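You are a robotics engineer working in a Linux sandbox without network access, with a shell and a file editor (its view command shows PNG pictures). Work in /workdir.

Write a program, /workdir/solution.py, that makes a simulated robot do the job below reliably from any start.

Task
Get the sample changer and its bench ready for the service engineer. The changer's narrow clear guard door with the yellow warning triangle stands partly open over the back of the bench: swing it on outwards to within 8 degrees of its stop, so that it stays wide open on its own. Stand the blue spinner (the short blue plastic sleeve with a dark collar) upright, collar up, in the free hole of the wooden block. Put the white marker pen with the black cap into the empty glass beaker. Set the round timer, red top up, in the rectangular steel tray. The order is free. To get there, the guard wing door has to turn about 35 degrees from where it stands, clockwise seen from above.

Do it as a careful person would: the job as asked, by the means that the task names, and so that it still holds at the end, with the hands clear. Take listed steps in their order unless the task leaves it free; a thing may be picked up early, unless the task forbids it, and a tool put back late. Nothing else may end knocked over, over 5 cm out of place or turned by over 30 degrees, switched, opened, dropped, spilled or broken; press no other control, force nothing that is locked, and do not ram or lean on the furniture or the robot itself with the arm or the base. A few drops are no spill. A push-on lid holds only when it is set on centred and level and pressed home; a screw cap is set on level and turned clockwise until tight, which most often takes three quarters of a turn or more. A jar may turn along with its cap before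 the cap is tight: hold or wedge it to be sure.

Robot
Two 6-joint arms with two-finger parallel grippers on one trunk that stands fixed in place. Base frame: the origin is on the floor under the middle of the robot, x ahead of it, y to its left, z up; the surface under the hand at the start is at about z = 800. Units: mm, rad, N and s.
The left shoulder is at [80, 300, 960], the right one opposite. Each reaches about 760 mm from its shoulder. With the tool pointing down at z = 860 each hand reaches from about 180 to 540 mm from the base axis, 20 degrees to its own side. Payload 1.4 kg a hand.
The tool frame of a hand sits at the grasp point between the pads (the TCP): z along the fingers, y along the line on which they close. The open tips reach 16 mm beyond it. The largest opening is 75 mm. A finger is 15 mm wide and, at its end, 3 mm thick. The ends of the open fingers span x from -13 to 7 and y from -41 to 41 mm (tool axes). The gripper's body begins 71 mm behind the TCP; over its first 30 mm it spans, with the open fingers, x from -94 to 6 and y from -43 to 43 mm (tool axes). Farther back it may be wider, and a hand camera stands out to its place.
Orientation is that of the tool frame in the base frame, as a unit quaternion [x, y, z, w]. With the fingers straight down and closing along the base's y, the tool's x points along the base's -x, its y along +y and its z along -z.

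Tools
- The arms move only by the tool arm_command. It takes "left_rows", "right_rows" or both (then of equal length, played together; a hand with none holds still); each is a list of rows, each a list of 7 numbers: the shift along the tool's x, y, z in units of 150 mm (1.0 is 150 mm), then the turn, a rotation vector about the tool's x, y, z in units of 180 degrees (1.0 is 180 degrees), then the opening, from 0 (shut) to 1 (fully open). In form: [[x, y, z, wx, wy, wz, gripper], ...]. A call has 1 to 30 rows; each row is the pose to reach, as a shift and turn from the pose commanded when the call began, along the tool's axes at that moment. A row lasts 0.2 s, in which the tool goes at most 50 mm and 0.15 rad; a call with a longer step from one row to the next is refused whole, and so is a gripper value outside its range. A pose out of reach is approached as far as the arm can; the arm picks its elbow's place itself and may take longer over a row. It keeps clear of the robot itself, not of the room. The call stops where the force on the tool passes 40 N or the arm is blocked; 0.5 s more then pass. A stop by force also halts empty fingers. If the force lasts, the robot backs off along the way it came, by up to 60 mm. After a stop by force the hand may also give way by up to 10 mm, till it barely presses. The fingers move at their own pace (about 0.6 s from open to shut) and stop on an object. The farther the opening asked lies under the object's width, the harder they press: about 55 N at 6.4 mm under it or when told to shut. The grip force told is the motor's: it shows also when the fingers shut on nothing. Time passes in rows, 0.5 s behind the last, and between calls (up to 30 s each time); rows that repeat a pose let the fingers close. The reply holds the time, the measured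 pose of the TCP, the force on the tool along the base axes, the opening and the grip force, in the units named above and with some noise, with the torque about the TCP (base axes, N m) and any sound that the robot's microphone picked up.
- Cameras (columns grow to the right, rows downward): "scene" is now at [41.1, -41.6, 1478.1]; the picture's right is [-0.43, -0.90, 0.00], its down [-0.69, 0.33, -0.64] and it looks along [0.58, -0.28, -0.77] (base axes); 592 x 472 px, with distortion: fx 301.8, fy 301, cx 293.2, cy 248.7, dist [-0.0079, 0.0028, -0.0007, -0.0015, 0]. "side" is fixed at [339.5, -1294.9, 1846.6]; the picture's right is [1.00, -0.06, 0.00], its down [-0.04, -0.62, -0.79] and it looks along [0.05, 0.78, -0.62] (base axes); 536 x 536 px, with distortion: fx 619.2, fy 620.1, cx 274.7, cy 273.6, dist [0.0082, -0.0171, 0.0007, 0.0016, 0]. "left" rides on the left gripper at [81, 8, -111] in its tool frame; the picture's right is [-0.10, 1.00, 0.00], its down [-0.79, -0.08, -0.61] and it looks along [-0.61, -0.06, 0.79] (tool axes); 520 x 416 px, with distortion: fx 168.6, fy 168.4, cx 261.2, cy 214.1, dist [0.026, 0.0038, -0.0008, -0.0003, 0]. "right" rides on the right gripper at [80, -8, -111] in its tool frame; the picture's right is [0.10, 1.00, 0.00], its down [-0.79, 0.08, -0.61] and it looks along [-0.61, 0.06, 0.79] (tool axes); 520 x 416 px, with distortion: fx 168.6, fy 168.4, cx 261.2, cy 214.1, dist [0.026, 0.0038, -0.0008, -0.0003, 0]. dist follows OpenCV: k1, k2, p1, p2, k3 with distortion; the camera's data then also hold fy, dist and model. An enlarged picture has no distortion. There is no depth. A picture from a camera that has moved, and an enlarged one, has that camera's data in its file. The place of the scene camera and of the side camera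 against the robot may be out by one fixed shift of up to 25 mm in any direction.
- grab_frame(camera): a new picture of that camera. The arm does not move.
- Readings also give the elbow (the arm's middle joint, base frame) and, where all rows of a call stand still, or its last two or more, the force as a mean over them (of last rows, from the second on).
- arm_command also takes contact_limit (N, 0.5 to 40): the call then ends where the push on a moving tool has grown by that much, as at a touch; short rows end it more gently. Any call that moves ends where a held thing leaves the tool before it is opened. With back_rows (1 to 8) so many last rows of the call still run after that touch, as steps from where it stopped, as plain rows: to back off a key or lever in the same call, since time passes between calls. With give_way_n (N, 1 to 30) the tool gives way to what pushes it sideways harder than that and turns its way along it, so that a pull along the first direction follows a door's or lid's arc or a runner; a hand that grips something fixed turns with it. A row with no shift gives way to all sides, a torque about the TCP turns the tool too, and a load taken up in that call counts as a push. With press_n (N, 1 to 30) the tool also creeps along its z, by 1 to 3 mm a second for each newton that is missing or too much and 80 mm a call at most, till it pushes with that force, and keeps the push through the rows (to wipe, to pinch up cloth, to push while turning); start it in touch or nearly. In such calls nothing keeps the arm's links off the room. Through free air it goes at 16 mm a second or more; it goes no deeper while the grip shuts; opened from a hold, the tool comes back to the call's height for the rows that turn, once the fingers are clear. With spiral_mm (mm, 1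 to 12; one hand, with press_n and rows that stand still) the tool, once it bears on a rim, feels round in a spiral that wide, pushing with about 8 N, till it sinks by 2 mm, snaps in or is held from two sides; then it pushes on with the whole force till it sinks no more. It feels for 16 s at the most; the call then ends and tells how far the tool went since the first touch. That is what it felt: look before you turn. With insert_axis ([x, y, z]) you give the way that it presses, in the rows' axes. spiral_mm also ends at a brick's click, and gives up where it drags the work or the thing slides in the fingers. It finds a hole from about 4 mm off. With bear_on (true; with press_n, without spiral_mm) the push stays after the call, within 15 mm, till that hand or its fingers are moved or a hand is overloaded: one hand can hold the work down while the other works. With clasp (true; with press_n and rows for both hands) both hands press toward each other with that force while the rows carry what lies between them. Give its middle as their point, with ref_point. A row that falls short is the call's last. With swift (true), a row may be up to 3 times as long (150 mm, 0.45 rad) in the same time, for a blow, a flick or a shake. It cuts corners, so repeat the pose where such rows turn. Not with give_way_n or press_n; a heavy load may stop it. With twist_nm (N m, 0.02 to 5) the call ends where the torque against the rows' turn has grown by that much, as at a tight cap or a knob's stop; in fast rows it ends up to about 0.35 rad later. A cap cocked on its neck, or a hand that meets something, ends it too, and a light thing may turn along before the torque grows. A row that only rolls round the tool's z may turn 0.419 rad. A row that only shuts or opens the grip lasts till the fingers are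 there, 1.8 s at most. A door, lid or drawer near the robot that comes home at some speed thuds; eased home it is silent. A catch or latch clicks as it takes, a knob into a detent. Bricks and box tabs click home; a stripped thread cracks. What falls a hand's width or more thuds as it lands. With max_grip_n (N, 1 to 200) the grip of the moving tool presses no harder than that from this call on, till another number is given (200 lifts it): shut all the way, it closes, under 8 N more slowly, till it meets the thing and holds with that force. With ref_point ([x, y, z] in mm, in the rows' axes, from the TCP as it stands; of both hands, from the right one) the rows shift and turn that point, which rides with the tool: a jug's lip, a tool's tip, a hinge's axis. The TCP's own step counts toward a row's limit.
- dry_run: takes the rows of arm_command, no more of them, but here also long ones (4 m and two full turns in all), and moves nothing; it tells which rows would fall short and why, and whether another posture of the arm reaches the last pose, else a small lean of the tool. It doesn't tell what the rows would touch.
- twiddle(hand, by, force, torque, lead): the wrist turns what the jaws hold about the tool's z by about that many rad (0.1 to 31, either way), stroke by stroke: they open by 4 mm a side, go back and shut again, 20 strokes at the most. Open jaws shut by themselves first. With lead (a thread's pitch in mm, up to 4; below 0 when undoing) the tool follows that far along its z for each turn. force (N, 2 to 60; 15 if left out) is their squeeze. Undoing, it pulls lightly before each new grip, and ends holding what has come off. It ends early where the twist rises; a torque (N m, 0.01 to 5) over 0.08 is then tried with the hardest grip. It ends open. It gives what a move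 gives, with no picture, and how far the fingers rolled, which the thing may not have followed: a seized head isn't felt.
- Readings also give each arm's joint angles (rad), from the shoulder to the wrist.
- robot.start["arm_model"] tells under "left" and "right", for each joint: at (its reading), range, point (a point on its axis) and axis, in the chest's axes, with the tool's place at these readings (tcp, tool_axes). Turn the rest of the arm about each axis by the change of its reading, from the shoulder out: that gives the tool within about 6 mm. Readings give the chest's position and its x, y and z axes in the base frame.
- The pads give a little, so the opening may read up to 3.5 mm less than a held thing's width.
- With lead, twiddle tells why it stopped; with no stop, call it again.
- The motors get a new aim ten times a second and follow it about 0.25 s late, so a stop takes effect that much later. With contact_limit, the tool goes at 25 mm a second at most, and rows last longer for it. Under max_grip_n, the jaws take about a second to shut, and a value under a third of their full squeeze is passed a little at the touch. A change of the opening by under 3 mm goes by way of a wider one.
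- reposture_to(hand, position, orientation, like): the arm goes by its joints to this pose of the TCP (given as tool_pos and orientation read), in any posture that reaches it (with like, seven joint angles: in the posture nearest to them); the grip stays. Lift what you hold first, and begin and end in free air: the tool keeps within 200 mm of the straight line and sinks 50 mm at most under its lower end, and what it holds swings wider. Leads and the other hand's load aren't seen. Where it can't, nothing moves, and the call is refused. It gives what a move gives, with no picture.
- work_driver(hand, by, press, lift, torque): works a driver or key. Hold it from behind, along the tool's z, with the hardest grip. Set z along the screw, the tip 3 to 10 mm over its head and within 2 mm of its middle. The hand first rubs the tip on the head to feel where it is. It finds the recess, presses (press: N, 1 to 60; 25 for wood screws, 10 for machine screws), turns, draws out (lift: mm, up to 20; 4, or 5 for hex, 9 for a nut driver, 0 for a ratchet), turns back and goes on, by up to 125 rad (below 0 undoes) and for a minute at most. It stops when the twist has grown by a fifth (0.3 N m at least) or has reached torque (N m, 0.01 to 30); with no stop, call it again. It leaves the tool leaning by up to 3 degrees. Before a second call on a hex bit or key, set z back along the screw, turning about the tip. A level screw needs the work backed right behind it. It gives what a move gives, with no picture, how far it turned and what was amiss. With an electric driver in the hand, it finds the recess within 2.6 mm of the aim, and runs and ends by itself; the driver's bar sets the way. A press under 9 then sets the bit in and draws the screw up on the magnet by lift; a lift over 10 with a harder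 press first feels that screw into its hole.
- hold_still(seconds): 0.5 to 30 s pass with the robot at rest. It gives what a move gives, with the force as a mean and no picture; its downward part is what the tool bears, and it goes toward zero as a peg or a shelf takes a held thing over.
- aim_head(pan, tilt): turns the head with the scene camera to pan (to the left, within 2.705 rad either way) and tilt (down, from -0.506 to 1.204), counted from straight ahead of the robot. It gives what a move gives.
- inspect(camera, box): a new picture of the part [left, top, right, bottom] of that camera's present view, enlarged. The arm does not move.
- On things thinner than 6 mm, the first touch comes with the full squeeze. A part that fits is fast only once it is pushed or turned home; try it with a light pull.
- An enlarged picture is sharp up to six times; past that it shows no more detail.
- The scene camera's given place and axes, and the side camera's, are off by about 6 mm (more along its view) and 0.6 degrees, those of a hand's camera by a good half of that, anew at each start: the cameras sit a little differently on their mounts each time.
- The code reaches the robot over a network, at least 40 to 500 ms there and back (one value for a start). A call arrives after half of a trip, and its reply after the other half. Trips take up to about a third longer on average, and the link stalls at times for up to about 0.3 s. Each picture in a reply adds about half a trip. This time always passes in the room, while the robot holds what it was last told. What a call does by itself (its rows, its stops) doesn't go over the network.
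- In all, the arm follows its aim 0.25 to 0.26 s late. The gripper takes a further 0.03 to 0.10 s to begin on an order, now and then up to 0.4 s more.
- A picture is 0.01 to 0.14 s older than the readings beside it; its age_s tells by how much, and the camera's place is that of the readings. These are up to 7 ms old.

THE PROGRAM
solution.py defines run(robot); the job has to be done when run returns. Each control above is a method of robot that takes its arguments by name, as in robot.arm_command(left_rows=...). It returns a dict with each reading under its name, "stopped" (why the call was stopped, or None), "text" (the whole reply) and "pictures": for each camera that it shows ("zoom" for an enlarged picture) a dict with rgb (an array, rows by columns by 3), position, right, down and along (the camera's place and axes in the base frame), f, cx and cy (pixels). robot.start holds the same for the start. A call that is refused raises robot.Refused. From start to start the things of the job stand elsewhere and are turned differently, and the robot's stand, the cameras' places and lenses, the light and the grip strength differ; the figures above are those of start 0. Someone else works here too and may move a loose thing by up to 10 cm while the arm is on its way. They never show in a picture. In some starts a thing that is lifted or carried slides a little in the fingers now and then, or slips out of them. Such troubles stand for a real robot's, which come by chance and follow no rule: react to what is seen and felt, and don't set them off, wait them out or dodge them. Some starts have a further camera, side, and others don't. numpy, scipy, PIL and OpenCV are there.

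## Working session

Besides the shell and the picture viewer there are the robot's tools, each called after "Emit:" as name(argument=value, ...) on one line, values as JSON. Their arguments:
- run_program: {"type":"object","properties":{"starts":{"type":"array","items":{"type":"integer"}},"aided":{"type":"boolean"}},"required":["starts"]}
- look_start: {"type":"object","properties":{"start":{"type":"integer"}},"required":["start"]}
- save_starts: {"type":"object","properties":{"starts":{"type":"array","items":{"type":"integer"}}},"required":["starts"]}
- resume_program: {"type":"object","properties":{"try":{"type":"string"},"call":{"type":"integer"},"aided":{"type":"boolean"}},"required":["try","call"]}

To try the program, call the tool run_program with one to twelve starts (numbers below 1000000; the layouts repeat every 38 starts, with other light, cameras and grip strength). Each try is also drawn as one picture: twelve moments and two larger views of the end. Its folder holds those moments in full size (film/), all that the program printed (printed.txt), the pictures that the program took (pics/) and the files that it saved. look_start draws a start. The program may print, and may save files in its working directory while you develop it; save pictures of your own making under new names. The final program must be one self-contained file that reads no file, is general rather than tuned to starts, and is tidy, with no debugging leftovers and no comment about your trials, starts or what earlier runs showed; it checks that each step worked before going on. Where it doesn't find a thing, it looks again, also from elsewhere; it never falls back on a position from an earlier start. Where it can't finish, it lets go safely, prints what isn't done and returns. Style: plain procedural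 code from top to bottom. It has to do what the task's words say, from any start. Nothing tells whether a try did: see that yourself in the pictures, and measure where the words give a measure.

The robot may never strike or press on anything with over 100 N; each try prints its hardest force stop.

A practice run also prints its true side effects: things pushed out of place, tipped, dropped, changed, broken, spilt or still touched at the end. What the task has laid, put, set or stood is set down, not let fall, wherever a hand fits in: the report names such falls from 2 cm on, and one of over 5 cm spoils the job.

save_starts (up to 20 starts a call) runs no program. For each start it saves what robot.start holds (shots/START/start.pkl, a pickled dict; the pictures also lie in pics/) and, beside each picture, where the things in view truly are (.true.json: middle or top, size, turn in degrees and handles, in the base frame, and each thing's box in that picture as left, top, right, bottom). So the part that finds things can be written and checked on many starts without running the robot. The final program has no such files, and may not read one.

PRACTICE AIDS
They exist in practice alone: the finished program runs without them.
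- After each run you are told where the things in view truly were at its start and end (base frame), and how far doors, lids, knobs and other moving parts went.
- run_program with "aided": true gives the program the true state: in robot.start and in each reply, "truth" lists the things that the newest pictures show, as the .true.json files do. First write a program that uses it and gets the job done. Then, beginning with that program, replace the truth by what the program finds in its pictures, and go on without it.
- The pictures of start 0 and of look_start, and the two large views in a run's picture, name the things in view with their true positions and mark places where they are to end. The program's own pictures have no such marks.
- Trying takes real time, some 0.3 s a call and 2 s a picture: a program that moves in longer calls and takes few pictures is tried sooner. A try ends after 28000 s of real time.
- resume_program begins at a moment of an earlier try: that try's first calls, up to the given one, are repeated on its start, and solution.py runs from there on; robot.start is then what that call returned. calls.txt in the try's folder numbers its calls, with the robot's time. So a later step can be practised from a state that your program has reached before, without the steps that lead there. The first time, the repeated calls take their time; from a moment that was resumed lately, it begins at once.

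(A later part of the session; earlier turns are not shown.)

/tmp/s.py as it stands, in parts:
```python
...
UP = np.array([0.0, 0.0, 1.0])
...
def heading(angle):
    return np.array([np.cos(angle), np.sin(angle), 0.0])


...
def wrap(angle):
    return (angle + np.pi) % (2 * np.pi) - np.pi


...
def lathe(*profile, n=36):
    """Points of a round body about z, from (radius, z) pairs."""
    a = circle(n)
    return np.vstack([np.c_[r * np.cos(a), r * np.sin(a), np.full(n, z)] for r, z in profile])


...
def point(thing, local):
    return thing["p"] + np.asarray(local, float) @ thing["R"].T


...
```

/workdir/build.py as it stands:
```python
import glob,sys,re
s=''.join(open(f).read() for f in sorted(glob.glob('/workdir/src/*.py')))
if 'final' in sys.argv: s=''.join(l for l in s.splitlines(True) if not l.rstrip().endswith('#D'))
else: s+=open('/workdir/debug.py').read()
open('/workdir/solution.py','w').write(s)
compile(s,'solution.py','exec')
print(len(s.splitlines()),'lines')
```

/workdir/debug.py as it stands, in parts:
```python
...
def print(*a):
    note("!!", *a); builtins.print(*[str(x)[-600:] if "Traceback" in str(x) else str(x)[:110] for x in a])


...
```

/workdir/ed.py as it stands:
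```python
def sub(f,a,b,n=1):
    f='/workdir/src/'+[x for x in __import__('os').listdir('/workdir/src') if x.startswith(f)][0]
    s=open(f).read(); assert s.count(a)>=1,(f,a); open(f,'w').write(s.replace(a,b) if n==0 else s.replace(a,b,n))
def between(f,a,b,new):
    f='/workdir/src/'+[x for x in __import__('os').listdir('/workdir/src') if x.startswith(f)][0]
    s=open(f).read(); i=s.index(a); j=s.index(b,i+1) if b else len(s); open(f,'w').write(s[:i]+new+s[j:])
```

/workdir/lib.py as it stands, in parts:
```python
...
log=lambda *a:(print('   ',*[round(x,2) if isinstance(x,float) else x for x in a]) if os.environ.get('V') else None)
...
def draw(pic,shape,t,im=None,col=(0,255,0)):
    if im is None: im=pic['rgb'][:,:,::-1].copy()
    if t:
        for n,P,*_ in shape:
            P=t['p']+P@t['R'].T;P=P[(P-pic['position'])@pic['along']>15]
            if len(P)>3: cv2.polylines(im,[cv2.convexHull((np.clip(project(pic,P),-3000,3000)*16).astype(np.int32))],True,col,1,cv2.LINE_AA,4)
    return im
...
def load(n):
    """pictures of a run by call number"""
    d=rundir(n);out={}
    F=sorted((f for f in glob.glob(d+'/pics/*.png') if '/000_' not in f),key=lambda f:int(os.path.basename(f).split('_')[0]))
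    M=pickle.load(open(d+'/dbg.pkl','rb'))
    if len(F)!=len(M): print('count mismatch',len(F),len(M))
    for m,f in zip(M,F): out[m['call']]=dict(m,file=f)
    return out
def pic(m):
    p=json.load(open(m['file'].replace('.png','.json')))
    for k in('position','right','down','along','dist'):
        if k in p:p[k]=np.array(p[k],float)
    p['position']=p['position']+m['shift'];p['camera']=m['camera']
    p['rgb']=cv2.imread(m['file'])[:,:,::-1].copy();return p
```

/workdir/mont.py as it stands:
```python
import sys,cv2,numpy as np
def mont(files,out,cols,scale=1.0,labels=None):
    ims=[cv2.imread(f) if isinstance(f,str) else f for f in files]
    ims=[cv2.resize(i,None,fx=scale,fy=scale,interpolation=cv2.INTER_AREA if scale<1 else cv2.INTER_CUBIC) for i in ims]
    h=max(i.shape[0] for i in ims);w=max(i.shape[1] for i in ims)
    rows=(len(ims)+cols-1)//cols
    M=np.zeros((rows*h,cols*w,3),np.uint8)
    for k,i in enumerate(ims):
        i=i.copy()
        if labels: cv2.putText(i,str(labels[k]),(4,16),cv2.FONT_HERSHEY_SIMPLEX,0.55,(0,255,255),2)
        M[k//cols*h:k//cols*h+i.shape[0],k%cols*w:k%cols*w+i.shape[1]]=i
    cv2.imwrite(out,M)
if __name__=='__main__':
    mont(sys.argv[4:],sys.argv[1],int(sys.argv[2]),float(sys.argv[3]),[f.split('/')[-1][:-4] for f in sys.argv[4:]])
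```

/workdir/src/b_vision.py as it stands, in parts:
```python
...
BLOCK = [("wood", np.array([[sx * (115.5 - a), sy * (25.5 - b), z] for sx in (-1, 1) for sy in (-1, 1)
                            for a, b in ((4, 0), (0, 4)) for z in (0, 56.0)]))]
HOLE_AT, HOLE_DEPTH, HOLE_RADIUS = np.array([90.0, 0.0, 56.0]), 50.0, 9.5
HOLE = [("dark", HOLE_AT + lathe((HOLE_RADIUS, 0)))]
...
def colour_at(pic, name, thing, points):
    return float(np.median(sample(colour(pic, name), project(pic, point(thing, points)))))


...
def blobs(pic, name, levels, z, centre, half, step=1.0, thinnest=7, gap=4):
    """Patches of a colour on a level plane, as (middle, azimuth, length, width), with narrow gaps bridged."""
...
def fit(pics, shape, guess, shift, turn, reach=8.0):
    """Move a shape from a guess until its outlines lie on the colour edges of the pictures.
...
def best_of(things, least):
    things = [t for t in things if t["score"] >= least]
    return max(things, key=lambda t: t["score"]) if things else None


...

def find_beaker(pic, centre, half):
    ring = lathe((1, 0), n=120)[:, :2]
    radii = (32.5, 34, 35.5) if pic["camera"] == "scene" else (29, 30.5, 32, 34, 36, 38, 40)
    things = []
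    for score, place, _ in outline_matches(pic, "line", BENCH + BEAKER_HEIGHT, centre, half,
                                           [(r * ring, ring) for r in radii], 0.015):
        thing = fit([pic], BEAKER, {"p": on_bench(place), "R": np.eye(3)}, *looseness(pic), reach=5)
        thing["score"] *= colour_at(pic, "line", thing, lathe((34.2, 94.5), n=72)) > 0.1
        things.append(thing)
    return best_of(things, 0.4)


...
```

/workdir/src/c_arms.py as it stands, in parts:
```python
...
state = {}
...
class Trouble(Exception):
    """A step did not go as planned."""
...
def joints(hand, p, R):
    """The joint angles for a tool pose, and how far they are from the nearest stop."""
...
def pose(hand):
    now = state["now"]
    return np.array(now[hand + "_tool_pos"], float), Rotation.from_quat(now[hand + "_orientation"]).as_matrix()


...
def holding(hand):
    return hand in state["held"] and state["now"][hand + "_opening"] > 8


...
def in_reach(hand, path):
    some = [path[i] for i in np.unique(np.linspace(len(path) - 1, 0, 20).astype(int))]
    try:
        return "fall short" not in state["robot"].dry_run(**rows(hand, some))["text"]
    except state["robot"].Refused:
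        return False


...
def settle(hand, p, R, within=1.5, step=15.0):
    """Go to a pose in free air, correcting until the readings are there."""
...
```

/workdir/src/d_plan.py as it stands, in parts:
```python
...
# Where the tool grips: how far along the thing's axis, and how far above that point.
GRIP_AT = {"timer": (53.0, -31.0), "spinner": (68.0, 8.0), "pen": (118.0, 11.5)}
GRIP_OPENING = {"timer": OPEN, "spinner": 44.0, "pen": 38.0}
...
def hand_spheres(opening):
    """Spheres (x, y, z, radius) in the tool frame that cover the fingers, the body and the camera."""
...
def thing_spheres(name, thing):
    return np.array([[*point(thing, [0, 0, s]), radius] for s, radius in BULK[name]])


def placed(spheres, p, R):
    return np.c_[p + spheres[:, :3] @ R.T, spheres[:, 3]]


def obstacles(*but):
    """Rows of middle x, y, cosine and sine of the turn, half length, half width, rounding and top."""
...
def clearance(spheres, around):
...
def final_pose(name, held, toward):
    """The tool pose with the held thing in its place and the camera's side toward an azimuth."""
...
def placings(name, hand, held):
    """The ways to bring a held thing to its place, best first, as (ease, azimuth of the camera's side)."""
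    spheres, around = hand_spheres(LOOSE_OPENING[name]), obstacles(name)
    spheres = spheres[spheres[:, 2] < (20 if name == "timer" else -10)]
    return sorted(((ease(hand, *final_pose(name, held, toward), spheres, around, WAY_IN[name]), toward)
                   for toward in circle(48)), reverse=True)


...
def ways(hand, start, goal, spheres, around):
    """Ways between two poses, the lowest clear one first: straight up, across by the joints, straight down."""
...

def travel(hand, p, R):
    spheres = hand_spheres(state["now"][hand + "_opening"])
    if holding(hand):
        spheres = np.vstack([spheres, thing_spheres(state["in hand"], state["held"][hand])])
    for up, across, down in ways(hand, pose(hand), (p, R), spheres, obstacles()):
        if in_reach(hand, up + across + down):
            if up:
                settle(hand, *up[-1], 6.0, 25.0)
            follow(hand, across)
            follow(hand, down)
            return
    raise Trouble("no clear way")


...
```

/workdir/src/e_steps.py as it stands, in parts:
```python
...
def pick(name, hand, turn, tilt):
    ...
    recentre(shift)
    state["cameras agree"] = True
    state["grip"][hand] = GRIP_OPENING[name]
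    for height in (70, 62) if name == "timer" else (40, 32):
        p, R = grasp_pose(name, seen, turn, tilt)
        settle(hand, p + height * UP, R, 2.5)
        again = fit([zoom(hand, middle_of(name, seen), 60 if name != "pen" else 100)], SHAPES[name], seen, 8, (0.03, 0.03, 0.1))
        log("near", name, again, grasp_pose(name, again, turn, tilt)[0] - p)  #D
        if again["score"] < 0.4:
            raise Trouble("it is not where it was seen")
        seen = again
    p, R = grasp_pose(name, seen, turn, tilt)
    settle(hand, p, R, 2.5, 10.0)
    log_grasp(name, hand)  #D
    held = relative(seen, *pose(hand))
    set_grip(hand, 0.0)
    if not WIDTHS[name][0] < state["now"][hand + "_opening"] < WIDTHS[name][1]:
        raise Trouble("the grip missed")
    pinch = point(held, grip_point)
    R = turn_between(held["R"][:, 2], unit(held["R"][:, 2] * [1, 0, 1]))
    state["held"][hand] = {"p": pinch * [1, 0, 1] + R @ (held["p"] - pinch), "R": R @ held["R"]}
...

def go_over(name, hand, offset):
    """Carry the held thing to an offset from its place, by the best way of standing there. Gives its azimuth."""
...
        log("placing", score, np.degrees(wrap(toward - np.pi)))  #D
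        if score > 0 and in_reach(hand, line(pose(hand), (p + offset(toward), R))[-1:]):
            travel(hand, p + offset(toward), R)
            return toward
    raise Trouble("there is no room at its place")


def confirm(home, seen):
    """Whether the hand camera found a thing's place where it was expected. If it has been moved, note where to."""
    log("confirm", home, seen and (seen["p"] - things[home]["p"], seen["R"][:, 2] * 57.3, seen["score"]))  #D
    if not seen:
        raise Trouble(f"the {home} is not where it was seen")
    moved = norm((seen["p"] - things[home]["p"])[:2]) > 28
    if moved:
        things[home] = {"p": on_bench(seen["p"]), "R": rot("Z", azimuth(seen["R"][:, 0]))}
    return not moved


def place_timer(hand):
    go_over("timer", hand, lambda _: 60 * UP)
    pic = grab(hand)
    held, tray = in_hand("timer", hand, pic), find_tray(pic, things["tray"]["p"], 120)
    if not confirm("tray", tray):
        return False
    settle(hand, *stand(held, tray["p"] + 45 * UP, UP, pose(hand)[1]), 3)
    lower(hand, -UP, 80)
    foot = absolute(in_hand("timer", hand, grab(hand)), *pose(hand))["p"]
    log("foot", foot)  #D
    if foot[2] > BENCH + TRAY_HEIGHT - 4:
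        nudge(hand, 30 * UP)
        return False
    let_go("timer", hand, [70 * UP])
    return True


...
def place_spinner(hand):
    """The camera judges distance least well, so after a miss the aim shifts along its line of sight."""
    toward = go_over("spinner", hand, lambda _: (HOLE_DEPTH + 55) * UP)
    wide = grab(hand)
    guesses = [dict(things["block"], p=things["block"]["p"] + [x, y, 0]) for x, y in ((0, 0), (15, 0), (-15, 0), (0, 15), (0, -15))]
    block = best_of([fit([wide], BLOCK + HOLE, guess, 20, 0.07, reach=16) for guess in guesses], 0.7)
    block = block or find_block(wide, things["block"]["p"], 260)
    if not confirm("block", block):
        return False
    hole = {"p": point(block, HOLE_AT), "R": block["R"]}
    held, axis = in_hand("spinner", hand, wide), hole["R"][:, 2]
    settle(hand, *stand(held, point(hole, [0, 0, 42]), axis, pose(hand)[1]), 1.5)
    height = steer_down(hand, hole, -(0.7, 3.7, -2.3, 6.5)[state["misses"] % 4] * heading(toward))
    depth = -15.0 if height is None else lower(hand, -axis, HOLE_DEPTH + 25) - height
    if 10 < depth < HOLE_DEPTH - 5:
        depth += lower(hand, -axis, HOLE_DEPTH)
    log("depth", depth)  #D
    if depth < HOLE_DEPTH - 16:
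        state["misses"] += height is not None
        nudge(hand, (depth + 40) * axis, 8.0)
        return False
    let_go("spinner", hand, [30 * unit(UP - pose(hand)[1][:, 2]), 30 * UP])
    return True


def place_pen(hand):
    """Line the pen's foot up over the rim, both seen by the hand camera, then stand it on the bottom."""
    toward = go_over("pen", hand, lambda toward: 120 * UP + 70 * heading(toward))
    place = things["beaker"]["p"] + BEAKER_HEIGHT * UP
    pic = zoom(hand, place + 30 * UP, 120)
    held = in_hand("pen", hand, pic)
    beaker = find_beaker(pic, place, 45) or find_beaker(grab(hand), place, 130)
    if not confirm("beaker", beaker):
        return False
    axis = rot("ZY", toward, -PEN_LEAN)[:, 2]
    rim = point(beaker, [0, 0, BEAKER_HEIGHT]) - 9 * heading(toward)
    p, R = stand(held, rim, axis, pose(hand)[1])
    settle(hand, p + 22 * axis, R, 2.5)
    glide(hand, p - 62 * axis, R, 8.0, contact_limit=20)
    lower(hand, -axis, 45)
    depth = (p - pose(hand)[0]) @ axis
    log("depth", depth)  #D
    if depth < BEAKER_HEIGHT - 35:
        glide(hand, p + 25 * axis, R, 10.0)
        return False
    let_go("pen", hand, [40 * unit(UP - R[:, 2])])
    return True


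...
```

```bash
cd /workdir; cat > t25.py <<'E'
from lib import *
ims=[]
for run,k in (((18,13),183),((18,2),138),((18,2),218),((18,2),303)):
    D=load(run);m=D[k];P=pic(m);b=m['things']['block']
    guesses = [dict(b, p=b["p"] + [x, y, 0]) for x, y in ((0, 0), (15, 0), (-15, 0), (0, 15), (0, -15))]
    F=[fit([P], BLOCK + HOLE, g, 20, 0.07, reach=16) for g in guesses]
    print(run,k,m['camera'],[(f['p']-b['p'],round(f['score'],2)) for f in F], m['truth']['free spinner block hole']['top'],b['p'])
    im=draw(P,BLOCK+HOLE,b,col=(0,255,255));ims.append(cv2.resize(draw(P,BLOCK+HOLE,best_of(F,0),im),None,fx=1.3,fy=1.3))
cv2.imwrite('v/m.png',np.vstack([np.hstack(ims[:2]),np.hstack(ims[2:])]))
E
python3 t25.py
```

```text
(18, 13) 183 right [(array([ 10.4, -12.6,   3.5]), np.float64(0.51)), (array([ 10.5, -12.5,   3.4]), np.float64(0.52)), (array([-13. ,   0.7,  -7.6]), np.float64(0.06)), (array([ 9.6, -6.9,  3.1]), np.float64(0.38)), (array([ 10.3, -12.8,   3.7]), np.float64(0.51))] [570.0, -140.0, 806.0] [568.2 -42.8 800. ]
(18, 2) 138 left [(array([ 2.3, -3.9, -1.6]), np.float64(0.65)), (array([ 7.5, -3.2, -3.6]), np.float64(0.59)), (array([-18.6,  -4.2,   8.3]), np.float64(0.62)), (array([-7.8, -2.2,  5.5]), np.float64(0.5)), (array([ 0.4, -6.6, -3.7]), np.float64(0.7))] [520.0, -40.0, 806.0] [512.7  43.3 800. ]
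(18, 2) 218 left [(array([-0.1, -4.2,  0.2]), np.float64(0.62)), (array([ 5.5, -3.4, -2. ]), np.float64(0.62)), (array([-17.5,  -3.6,   8. ]), np.float64(0.56)), (array([-10.6,  -2.2,   6.2]), np.float64(0.52)), (array([-0.3, -4.4,  0.2]), np.float64(0.61))] [520.0, -40.0, 806.0] [513.5  43.3 800. ]
(18, 2) 303 right [(array([ 9.6, -2.1, -5.4]), np.float64(0.1)), (array([ 7.7, -1. , 18.2]), np.float64(0.88)), (array([-11.3,   1.1,   0.8]), np.float64(0.07)), (array([ 5.8,  7.5, -4.4]), np.float64(0.06)), (array([  1.2, -19. , -12.2]), np.float64(0.06))] [520.0, -40.0, 806.0] [517.3  62.2 800. ]
```

View /workdir/v/m.png

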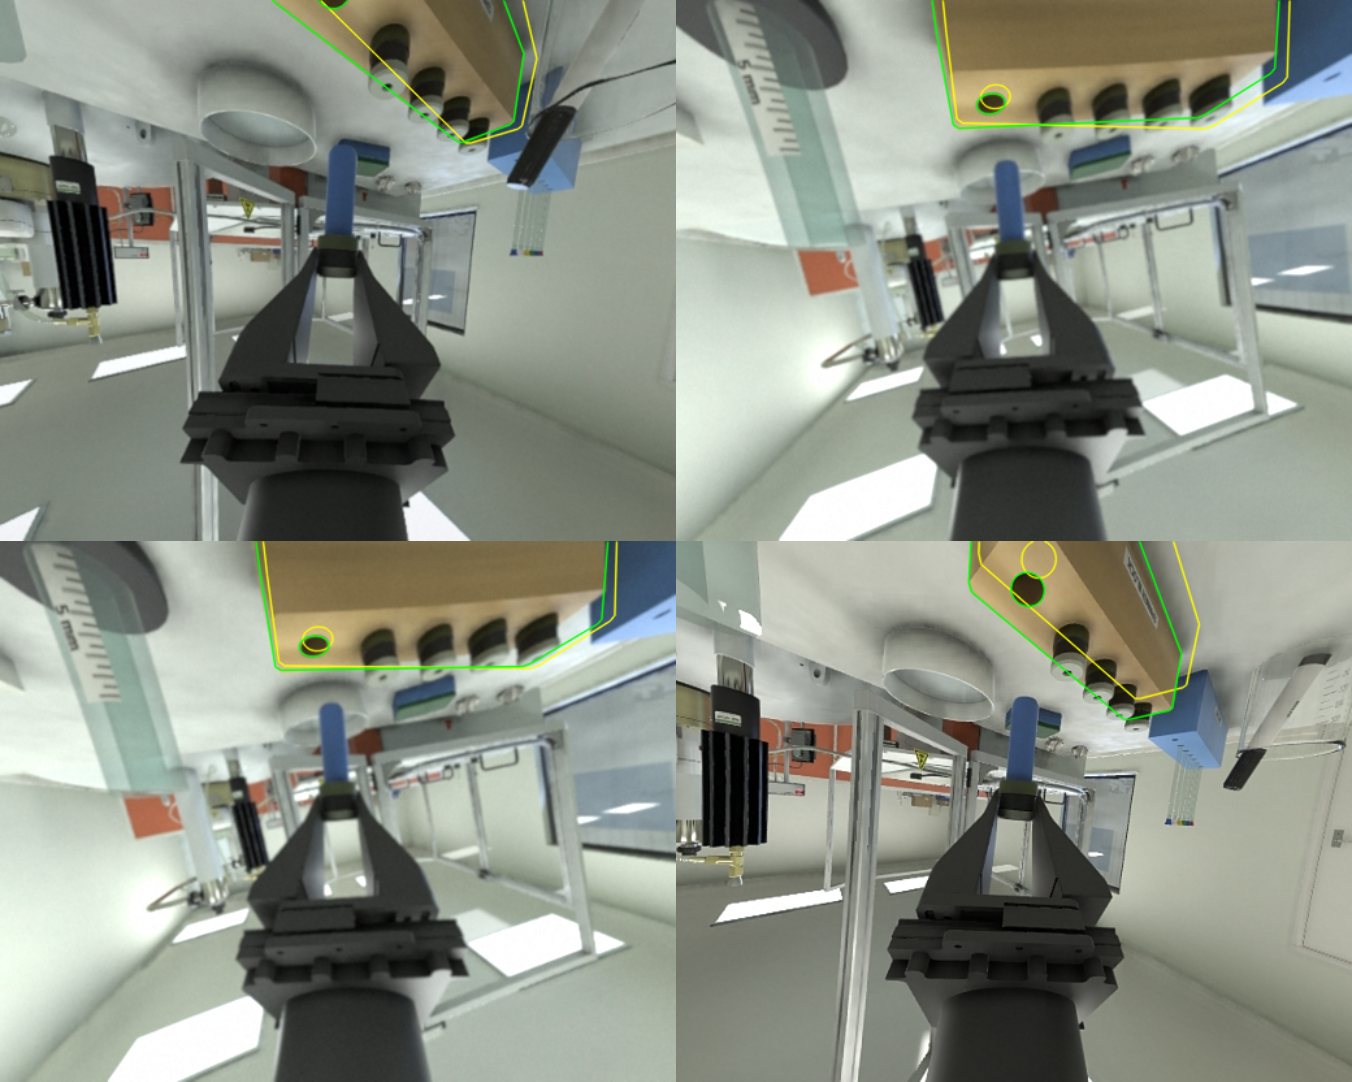

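```bash
cd /workdir; grep -A9 "^\[91 103\] plan" runs/018_start0/log.txt | cut -c1-200;  grep "seen timer" runs/018_start0/log.txt | sed -n 4,5p| cut -c1-200; grep -B9 "pen: it slipped" runs/018_start0/log.txt | cut -c1-200; echo; grep -A9 "^\[63 61\] plan" runs/018_start2/log.txt | cut -c1-200;  grep "seen pen" runs/018_start2/log.txt | sed -n 3,4p| cut -c1-200; grep -h "in hand" runs/018_*/log.txt | grep -v "in hand spinner.* (0.[89]" | cut -c1-200
```

```text
[91 103] plan (0.73 timer right 2.88 0.00 None)
    #92 mv r n4 to [  22.5 -557.1 1081.5] err [0.  0.2 1. ] rot 0.6 F [ 0.5 -1.1  0.6] open 74.9  
[92 107] way room 28 lift 0 0
    #94 mv r n20 to [ 205.9 -217.4  912. ] err [3.7 0.2 3.6] rot 0.6 F [ 1.1 -0.3  2.7] open 74.9  
[95 112] far timer {p [ 208.4 -226.   803.8] x [57.3 -0.6 -0.2] z [ 0.2  0.4 57.3] s 1.00} shift [ 2.8 -8.2  0. ]
    #96 mv r n2 to [ 208.6 -225.6  895.8] err [-1.5  2.5 -0.8] rot 0.2 F [-0.1  1.1  2.1] open 74.9  
    #97 mv r n1 to [ 208.6 -225.6  895.8] err [-0.9 -0.8 -2. ] rot 0.5 F [-2.5  0.4  0.2] open 74.9  
[98 114] near timer {p [ 207.4 -226.8  804.8] x [57.3 -0.7 -0.5] z [ 0.5  0.5 57.3] s 1.00} [-0.8 -0.7  1. ]
    #99 mv r n1 to [ 207.9 -226.4  888.8] err [1.6 0.1 2. ] rot 0.4 F [1.7 1.2 1.3] open 74.9  
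[100 114] near timer {p [ 207.4 -226.8  804.8] x [57.3 -0.7 -0.5] z [ 0.5  0.5 57.3] s 0.00} [0. 0. 0.]
[82 103] seen timer {p [ 205.9 -217.4  800. ] x [57.3 -0.8  0. ] z [-0.   0.  57.3] s 1.00} err [-2.1  9.6]
[105 120] seen timer {p [ 235.9 -152.3  800. ] x [57.2  3.8  0. ] z [-0.   0.  57.3] s 1.00} err [0.9 1.7]
    #69 mv r n1 to [337.1 -32.7 858.2] err [ 0.7 -1.8 -0.8] rot 0.3 F [1.3 0.1 1.3] open 37.8  
[70 83] near pen {p [439.5 -90.1 818.4] x [  1.5  -0.9 -57.3] z [-50.   27.9  -1.8] s 0.92} [-0.7  0.   0.1]
    #71 mv r n4 to [336.5 -32.6 826.2] err [-1.5  2.2 -1.5] rot 0.2 F [-0.4 -0.4  1.8] open 37.8  
    #72 mv r n1 to [336.5 -32.6 826.2] err [-1.6 -0.5 -2.6] rot 0.3 F [0.7 1.6 0.3] open 37.8  
[72 86] grasp pen [334.9 -33.1 823.6] truth (385.00 -62.00 809.00)
    #73 mv r n4 to [334.9 -33.1 823.6] err [ 0.  -0.2  0.2] rot 0.2 F [ 0.  -1.8  0.7] open 19.1  
    #74 mv r n3 to [334.9 -33.3 863.8] err [-0.8 -3.4 -8.8] rot 1.1 F [-1.1 -3.  -2.4] open 10.1  
    #75 mv r n1 to [334.9 -33.3 863.8] err [0.9 0.2 0.1] rot 0.2 F [0.5 1.3 0.4] open 0.0  stopped in row 1 (right hand): the held thing left the tool; the commanded pose is now the measured one
        ['stopped in row 1 (right hand): the held thing left the tool; the commanded pose is now the measured one']
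!! pen: it slipped from the fingers

[63 61] plan (0.65 pen left 0.00 -0.30 {p [270.2 357.1 809. ] x [  0.    0.  -57.3] z [ -0.4 -57.3  -0. ] s 0.76})
    #64 mv l n4 to [  26.6  557.7 1083.8] err [ 0.   0.  -0.1] rot 0.0 F [ 0.2 -0.7 -0.1] open 75.0  
[64 64] way room 28 lift 0 0
    #66 mv l n25 to [337.5 315.6 963.2] err [1.2 2.3 4.5] rot 0.7 F [1.3 0.8 2.4] open 75.0  
    #67 mv l n11 to [272.2 129.1 910.5] err [-0.4 -1.1  0.5] rot 0.3 F [0.1 1.7 1.3] open 75.0  
[68 73] far pen {p [258.1 227.8 806.8] x [  0.4  -2.7 -57.2] z [  1.7 -57.2   2.7] s 0.78} shift [-10.6 -19.2   0. ]
    #69 mv l n4 to [261.6 110.  863.8] err [ 0.2 -1.4  0.6] rot 1.1 F [1.  1.5 3.6] open 38.1  
[70 75] near pen {p [259.6 232.7 809.7] x [  0.4  -2.2 -57.3] z [  1.2 -57.2   2.2] s 0.36} [0.5 4.9 1.9]
!! pen: it is not where it was seen
    #71 mv l n3 to [261.8 108.6 909.4] err [-5.   0.8 -7.3] rot 1.3 F [ 0.5  1.  -2.2] open 38.1  
[63 61] seen pen {p [273.  247.1 809. ] x [  0.    0.  -57.3] z [ -0.4 -57.3  -0. ] s 0.76} err [ 2.6 10.1]
[83 85] seen pen {p [262.3 228.  809. ] x [  0.    0.  -57.3] z [ -0.4 -57.3  -0. ] s 0.77} err [-8.1 -9. ]
[41 39] in hand pen [ 6.   0.  12.9] 74.07 -> [ 4.7 -0.9 14.8] [74.3 -1. ] (0.76 0.22 0.36 0.20 0.26 0.65 0.66 0.09)
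[125 138] in hand timer [ -1.4   0.  -31.6] 0.24 -> [ -0.1   0.5 -31.1] [-0.9  0.3] (0.70 0.42 0.60 0.25 0.30 0.60 0.60 -0.07)
[130 143] in hand timer [ -0.1   0.5 -31.1] -0.95 -> [  0.2  -0.  -28.2] [-0.4 -0.1] (0.82 0.62 0.57 0.32 0.18 0.70 0.72 -0.05)
[134 151] in hand timer [  0.2  -0.  -28.2] -0.37 -> [  0.2   0.  -28.4] [-0.1 -0.1] (0.82 0.62 0.57 0.32 0.22 0.72 0.72 -0.08)
[165 181] in hand spinner [ 0.2 -0.   7.9] 88.01 -> [-2.5  0.4 11.7] [88.  -0.2] (0.73 0.42 0.42 0.30 0.33 0.63 0.38 0.22)
[195 221] in hand spinner [-3.3 -0.   8.3] -57.41 -> [-2.9 -0.6  9.9] [-57.4   0.5] (1.00 0.73 0.90 0.70 0.82 0.55 0.38 0.25)
[243 277] in hand pen [-5.1  0.  11.8] -61.73 -> [-6.   1.5 11.9] [-61.7   0.2] (0.88 0.32 0.34 0.31 0.37 0.21 0.07 0.09)
[247 283] in hand pen [-6.   1.5 11.9] -61.75 -> [-5.7  1.6 11.4] [-61.7   0.1] (0.96 0.24 0.34 0.20 0.32 0.21 0.26 0.20)
[42 46] in hand timer [ -9.   -0.  -29.3] -17.61 -> [ -7.8  -0.3 -27.8] [-18.1   0.1] (0.52 0.33 0.43 0.23 0.20 0.42 -0.10 -0.10)
[47 50] in hand timer [ -7.8  -0.3 -27.8] -18.11 -> [ -7.5  -0.2 -29. ] [-17.2  -0. ] (0.52 0.33 0.40 0.27 0.27 -0.07 0.00 -0.10)
[50 59] in hand timer [ -7.5  -0.2 -29. ] -17.20 -> [ -7.6  -0.1 -28.9] [-17.5  -0. ] (0.47 0.33 0.40 0.23 0.27 0.37 0.00 0.00)
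[78 92] in hand pen [ 5.2  0.  14.6] 74.28 -> [ 3.6 -0.8 15.9] [74.5 -1.5] (0.74 0.23 0.36 0.31 0.24 0.64 0.63 0.32)
[109 142] in hand pen [-4.9  0.  11.2] -59.21 -> [-2.8  0.6 12.4] [-59.5  -0.2] (0.95 0.40 0.71 0.39 0.35 0.85 0.25 0.09)
[114 150] in hand pen [-2.8  0.6 12.4] -59.47 -> [-4.8  1.1 10.8] [-58.8  -0.1] (0.95 0.85 0.38 0.24 0.23 0.19 0.15 0.06)
[146 198] in hand spinner [2.7 0.  7.1] 70.27 -> [0.7 0.2 8.2] [70.3 -0.3] (0.68 0.28 0.30 0.20 0.17 0.58 0.57 0.32)
[176 245] in hand spinner [-3.2  0.   7.6] -57.97 -> [-2.4 -0.2  7.8] [-58.   1.] (1.00 0.72 0.88 0.68 0.57 0.55 0.38 0.23)
[216 313] in hand spinner [-3.9  0.   7.8] -58.15 -> [-4.7  0.1  8.7] [-58.2  -0.2] (1.00 0.72 0.90 0.68 0.77 0.50 0.37 0.20)
[41 39] in hand timer [ -8.3   0.  -29.4] -16.17 -> [ -6.6   1.2 -28.2] [-15.9   1.1] (0.63 0.30 0.47 0.22 0.03 0.53 -0.07 -0.10)
[46 43] in hand timer [ -6.6   1.2 -28.2] -15.91 -> [ -6.1   0.8 -28.6] [-15.9   1.6] (0.68 0.37 0.52 0.22 0.13 0.58 -0.10 -0.10)
[49 51] in hand timer [ -6.1   0.8 -28.6] -15.86 -> [ -6.5   1.3 -28.1] [-16.7   2. ] (0.62 0.37 0.55 0.25 0.28 0.52 -0.08 -0.10)
[98 105] in hand spinner [ 1.2 -0.  11. ] 84.04 -> [-3.2 -0.4 14. ] [84.  -0.3] (0.73 0.33 0.43 0.20 0.35 0.65 0.67 0.30)
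[177 215] in hand pen [-6.4  0.   7.6] -58.30 -> [-6.5  1.6  9.4] [-59.    0.6] (0.92 0.38 0.41 0.41 0.35 0.83 0.19 0.07)
[181 221] in hand pen [-6.5  1.6  9.4] -59.03 -> [-7.5  1.4 10.3] [-59.3   0.5] (0.87 0.26 0.34 0.24 0.28 0.26 0.20 0.21)
[261 333] in hand spinner [1.9 0.  6.3] 66.60 -> [-1.  -0.6  6.7] [66.6 -0.1] (0.62 0.27 0.27 0.12 0.12 0.53 0.53 0.53)
[297 380] in hand spinner [-2.9  0.   6.3] -57.91 -> [-2.6 -0.1  6.7] [-57.9  -0.3] (1.00 0.75 0.90 0.68 0.82 0.53 0.37 0.22)
[39 40] in hand timer [  0.   -0.  -30.7] -1.07 -> [  1.1   0.4 -29.9] [-1.8  0.4] (0.67 0.38 0.53 0.27 0.27 0.57 0.57 -0.07)
[44 44] in hand timer [  1.1   0.4 -29.9] -1.79 -> [  1.    0.2 -30.6] [-2.   0.4] (0.70 0.45 0.53 0.27 0.20 0.60 0.47 -0.10)
[48 53] in hand timer [  1.    0.2 -30.6] -2.01 -> [  1.    0.4 -30.2] [-1.9  0.6] (0.70 0.52 0.53 0.25 0.17 0.60 0.60 -0.08)
[80 89] in hand spinner [ 3.3 -0.   7.7] 69.79 -> [ 0.2  0.2 10.4] [69.8  0.2] (0.65 0.28 0.30 0.20 0.15 0.57 0.60 0.37)
[114 138] in hand spinner [-4.3  0.   7.3] -58.65 -> [-5.   0.4  7.8] [-58.7  -0.2] (1.00 0.75 0.90 0.72 0.80 0.50 0.33 0.20)
[163 199] in hand pen [-6.7 -0.  13.1] -61.74 -> [-7.3  1.4 12.8] [-61.9   0.7] (0.98 0.41 0.40 0.38 0.32 0.37 0.17 0.10)
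[167 206] in hand pen [-7.3  1.4 12.8] -61.93 -> [-7.3  1.5 11.2] [-61.   1.] (0.88 0.27 0.26 0.26 0.18 0.14 0.12 0.14)
```

```bash
cd /workdir; for f in runs/01[2-8]_*/log.txt; do echo -n "${f:5:12} "; awk '/grasp (pen|spinner)/{printf " | %s", $4; n=4; next} n>0 && /mv/{match($0,/open [0-9.]+/); printf " %s", substr($0,RSTART+5,RLENGTH-5); n--}' $f; echo; done; python3 - <<'E'
from lib import *
D=load((18,0));D2=load((18,2))
print([k for k in D if 225<k<260])
mont([D[70]['file'],D[243]['file'],D[247]['file'],D2[70]['file']],'v/m.png',2,1.3,[70,243,247,70])
E
```

```text
012_start4/l  | pen 0.0 38.1 38.1 38.1 | pen 16.8 16.8 16.8 16.8 | pen 16.8 16.8 16.8 16.8 | pen 16.8 16.8 16.8 16.8 | pen 16.8 16.8 16.8 16.8 | pen 16.8 16.8 16.8 16.8 | pen 16.8 16.8 16.8 16.8 | pen 16.8 16.8 16.8 16.8
015_start7/l  | pen 19.0 19.0 19.0 19.0 | pen 19.0 19.0 19.0 19.0 | spinner 23.6 23.6 23.6 23.6 | spinner 23.9 23.9 23.9 23.6 | spinner 23.6 23.6 23.6 23.6
017_start0/l  | pen 18.7 18.7 18.7 18.7 | pen 19.1 19.1 19.1 0.0 | spinner 23.4 23.4 23.4 23.4 | spinner 23.8 23.8 23.8 23.8 | spinner 23.8 23.8 23.8 23.8 | pen 17.9 17.9 17.9 17.9 | pen 17.9 17.9 17.9 17.9 | spinner 23.8 23.8 23.8 23.8 | spinner 23.8 23.8 23.4 23.4
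017_start13/  | pen 19.1 19.1 18.8 18.8 | pen 18.8 18.8 18.8 18.8
017_start2/l  | pen 19.2 19.2 19.2 19.2 | pen 18.9 18.9 18.9 18.9 | spinner 23.4 23.4 23.4 23.4 | spinner 23.7 23.7 23.7 23.7
018_start0/l  | pen 19.1 19.1 18.7 18.7 | pen 19.1 10.1 0.0 37.8 | spinner 23.4 23.4 23.4 23.4 | spinner 23.4 23.4 23.4 23.4 | pen 19.1 19.1 19.1 19.1
018_start13/  | pen 19.1 19.1 19.1 19.1 | pen 19.1 19.1 19.1 19.1 | spinner 23.4 23.4 23.4 23.4 | spinner 24.1 24.1 24.1 24.1 | spinner 24.1 24.1 24.1 23.8
018_start2/l  | spinner 23.4 23.4 23.4 23.4 | spinner 23.4 23.4 23.4 23.4 | pen 19.2 18.9 18.9 18.9 | spinner 23.7 23.7 23.7 23.4 | spinner 23.7 23.7 23.7 23.7 | spinner 24.0 24.0 24.0 24.0
018_start31/  | spinner 23.7 23.7 23.7 23.7 | spinner 24.0 24.0 24.0 24.0 | pen 19.2 19.2 19.2 19.2
[226, 227, 228, 229, 234, 236, 238, 243, 247, 258, 259]
```

View /workdir/v/m.png

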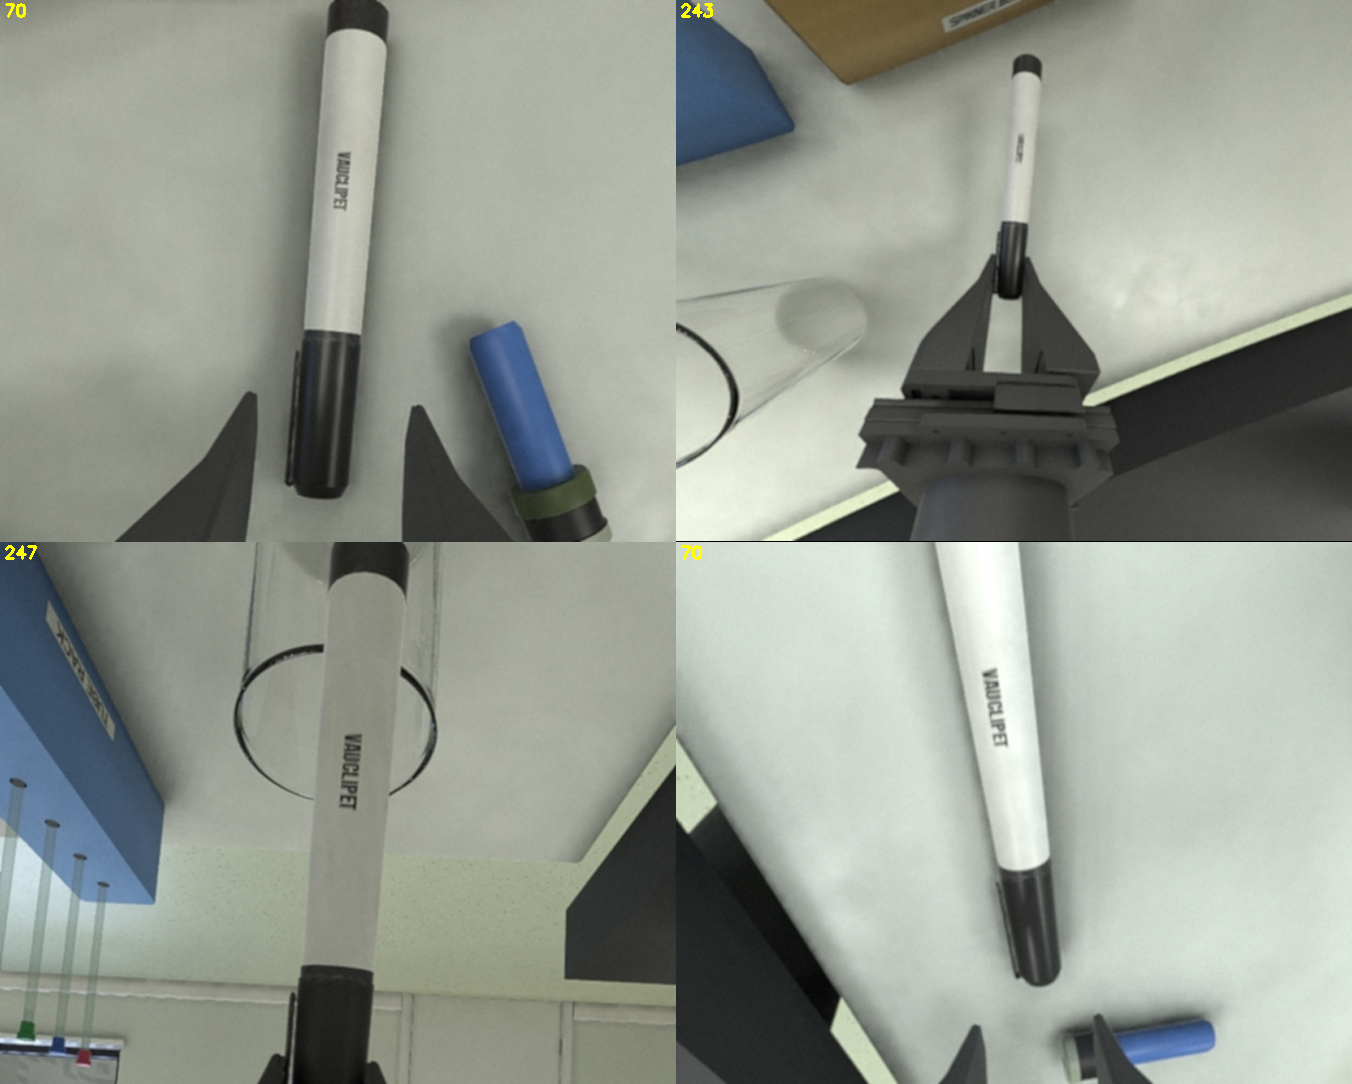

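```bash
cd /workdir; cat > e8.py <<'E'
from ed import *
sub('d','"spinner": (68.0, 8.0), "pen": (118.0, 11.5)','"spinner": (68.0, 7.0), "pen": (118.0, 10.0)')
sub('e','if again["score"] < 0.4:','if again["score"] < 0.28:')
sub('e','settle(hand, p, R, 2.5, 10.0)','settle(hand, p, R, 2.5 if name == "timer" else 2.0, 10.0)')
sub('b','''def find_beaker(''','''def find_block_by_hole(pic, block):
    """The block from close by, where not all of it may show: each dark round patch is tried as its free hole."""
    hole, guesses = point(block, HOLE_AT), [block]
    for middle, _, length, width in blobs(pic, "dark", (0.55, 0.7), hole[2], hole, 140):
        if width > 10 and length < 30 and colour_at(pic, "wood", {"p": middle, "R": np.eye(3)}, lathe((16, 0))) > 0.1:
            guesses += [dict(block, p=block["p"] + middle - hole + share * (pic["position"] - middle))
                        for share in (-0.1, 0.03, 0.15)]
    things = [fit([pic], BLOCK + HOLE, guess, 20, (0.05, 0.05, 0.15), reach=12) for guess in guesses]
    return best_of([thing for thing in things if fit([pic], HOLE, thing, 0, 0)["score"] > 0.6], 0.5)


def find_beaker(''')
between('e','''    guesses = [dict(things["block"], p=things''','''    if not confirm("block"''','''    block = find_block_by_hole(wide, things["block"])
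''')
sub('d','''def travel(hand, p, R):
    spheres = hand_spheres(state["now"][hand + "_opening"])
    if holding(hand):
        spheres = np.vstack([spheres, thing_spheres(state["in hand"], state["held"][hand])])
    for up, across, down in ways(hand, pose(hand), (p, R), spheres, obstacles()):''','''def moving_spheres(hand):
    load = [thing_spheres(state["in hand"], state["held"][hand])] if holding(hand) else []
    return np.vstack([hand_spheres(state["now"][hand + "_opening"]), *load])


def travel(hand, p, R):
    for up, across, down in ways(hand, pose(hand), (p, R), moving_spheres(hand), obstacles()):''')
between('e','def go_over(','def confirm(','''def go_over(name, hand, above, behind):
    """Carry the held thing to above its place, and behind it if there is room, for the hand camera to see both.

    Gives the azimuth of the camera's side.
    """
    for score, toward in placings(name, hand, state["held"][hand])[:6]:
        p, R = final_pose(name, state["held"][hand], toward)
        for back in (behind, behind / 2, 0):
            at = p + above * UP + back * heading(toward)
            room = clearance(placed(moving_spheres(hand), at, R), obstacles())
            log("placing", score, np.degrees(wrap(toward - np.pi)), back, room)  #D
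            if score > 0 and room > 10 and joints(hand, at, R)[1] > 0.05 and in_reach(hand, [(at, R)]):
                travel(hand, at, R)
                return toward
    raise Trouble("there is no room at its place")


''')
sub('e','go_over("timer", hand, lambda _: 60 * UP)','go_over("timer", hand, 60, 0)')
sub('e','go_over("spinner", hand, lambda _: (HOLE_DEPTH + 55) * UP)','go_over("spinner", hand, HOLE_DEPTH + 55, 45)')
sub('e','go_over("pen", hand, lambda toward: 120 * UP + 70 * heading(toward))','go_over("pen", hand, 125, 70)')
E
python3 e8.py; python3 build.py; cat > t26.py <<'E'
from lib import *
import re
for d in sorted(glob.glob('runs/01[578]_*')+glob.glob('runs/0[2-9]*')):
    run=tuple(int(x) for x in re.findall(r'\d+',d))
    if len(sys.argv)>1 and run[0]<int(sys.argv[1]): continue
    D=load(run); L=open(d+'/log.txt').read()
    for k,rest in re.findall(r'\[(\d+) \d+\] confirm block (.*)',L):
        m=D[int(k)];b=m['things']['block'];t0=time.time();t=find_block_by_hole(pic(m),b)
        print(run,k,t and (t['p']-b['p'],t['R'][:2,2]*57.3,'%.2f'%t['score']),'| was',rest[:50],'%.1fs'%(time.time()-t0))
E
python3 t26.py
```

```text
1419 lines
(15, 7) 187 (array([-1.9,  4.3,  1.7]), array([ 1.7, -2.1]), '0.86') | was ([-1.9  4.4  1.6] [ 1.8 -2.1 57.2] 0.87) 0.2s
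(15, 7) 204 (array([-2.3,  1.4,  2.3]), array([ 1.9, -1.8]), '0.88') | was ([-2.3  1.4  2.4] [ 2.  -1.9 57.2] 0.88) 0.3s
(15, 7) 217 (array([-0.1,  2.5,  2.9]), array([ 1.8, -1.8]), '0.87') | was ([-0.1  2.5  2.9] [ 1.9 -1.8 57.2] 0.88) 0.2s
(15, 7) 269 (array([-2.7,  3.9,  2.2]), array([ 1.7, -2.1]), '0.86') | was ([-2.8  3.9  2.2] [ 1.7 -2.1 57.2] 0.86) 0.2s
(15, 7) 288 (array([-2.3,  1. ,  2. ]), array([ 1.8, -1.9]), '0.88') | was ([-2.3  1.   2.1] [ 1.8 -1.9 57.2] 0.88) 0.3s
(17, 0) 181 (array([ 3.6, -0.6,  5.8]), array([-0.5, -0.6]), '0.90') | was ([ 3.7 -0.4  5.7] [-0.5 -0.6 57.3] 0.90) 0.2s
(17, 0) 204 (array([-5.4, -3.7,  5.3]), array([-0.1, -0.3]), '0.92') | was ([-5.4 -3.6  5.4] [-0.1 -0.3 57.3] 0.92) 0.2s
(17, 0) 225 (array([-9. , -1.8,  5.5]), array([ 0.2, -0.4]), '0.91') | was ([-9.  -1.8  5.5] [ 0.2 -0.4 57.3] 0.91) 0.2s
(17, 0) 284 (array([2.5, 0.3, 6.9]), array([-0.6, -0.7]), '0.90') | was ([2.6 0.3 6.8] [-0.6 -0.7 57.3] 0.91) 0.2s
(17, 0) 307 (array([-3.7, -3.6,  6.4]), array([-0. , -0.4]), '0.93') | was ([-3.6 -3.5  6.3] [-0.1 -0.4 57.3] 0.93) 0.2s
(17, 0) 330 None | was ([-12.8  -6.    5.8] [-1.3 -0.5 57.3] 0.84) 0.1s
(17, 0) 486 (array([ 1.9, -3.9,  4.6]), array([-0.5, -0.1]), '0.97') | was ([ 1.9 -4.   4.7] [-0.5 -0.1 57.3] 0.98) 0.2s
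(17, 2) 279 (array([ 7.3, -2.5, 17. ]), array([-2.3, -2.1]), '0.92') | was ([ 7.2 -2.6 17.1] [-2.3 -2.1 57.2] 0.92) 0.1s
(17, 2) 301 (array([ 3.4, -6.8, 17.7]), array([-2.4, -2.2]), '0.92') | was ([ 3.4 -6.8 17.8] [-2.4 -2.3 57.2] 0.92) 0.1s
(17, 2) 322 (array([ -4.3, -14. ,  16.6]), array([-1.9, -2.3]), '0.82') | was ([ -4.3 -13.9  16.5] [-1.9 -2.3 57.2] 0.82) 0.1s
(18, 0) 200 (array([4.1, 2.8, 5.7]), array([-0.5, -0.4]), '0.89') | was ([4.1 2.8 5.7] [-0.6 -0.4 57.3] 0.89) 0.1s
(18, 13) 183 None | was None 0.2s
(18, 13) 223 (array([  9. , -13.3,   4. ]), array([-2.9,  1.8]), '0.89') | was ([  9.1 -13.3   3.9] [-3.   1.8 57.2] 0.89) 0.2s
(18, 2) 138 (array([ 3.3, -3.2, -1.5]), array([2.5, 1. ]), '0.65') | was None 0.3s
(18, 2) 218 (array([ 1.6, -3.7, -0.5]), array([2.4, 1.4]), '0.63') | was None 0.3s
(18, 2) 303 (array([ 7.7, -1. , 18.2]), array([-2.4, -2.5]), '0.88') | was ([ 7.7 -1.  18.2] [-2.4 -2.5 57.2] 0.88) 0.1s
(18, 31) 121 (array([-2.1,  7.5,  3.2]), array([ 0.8, -1.6]), '0.90') | was ([-2.1  7.6  3.2] [ 0.9 -1.7 57.3] 0.90) 0.2s
```

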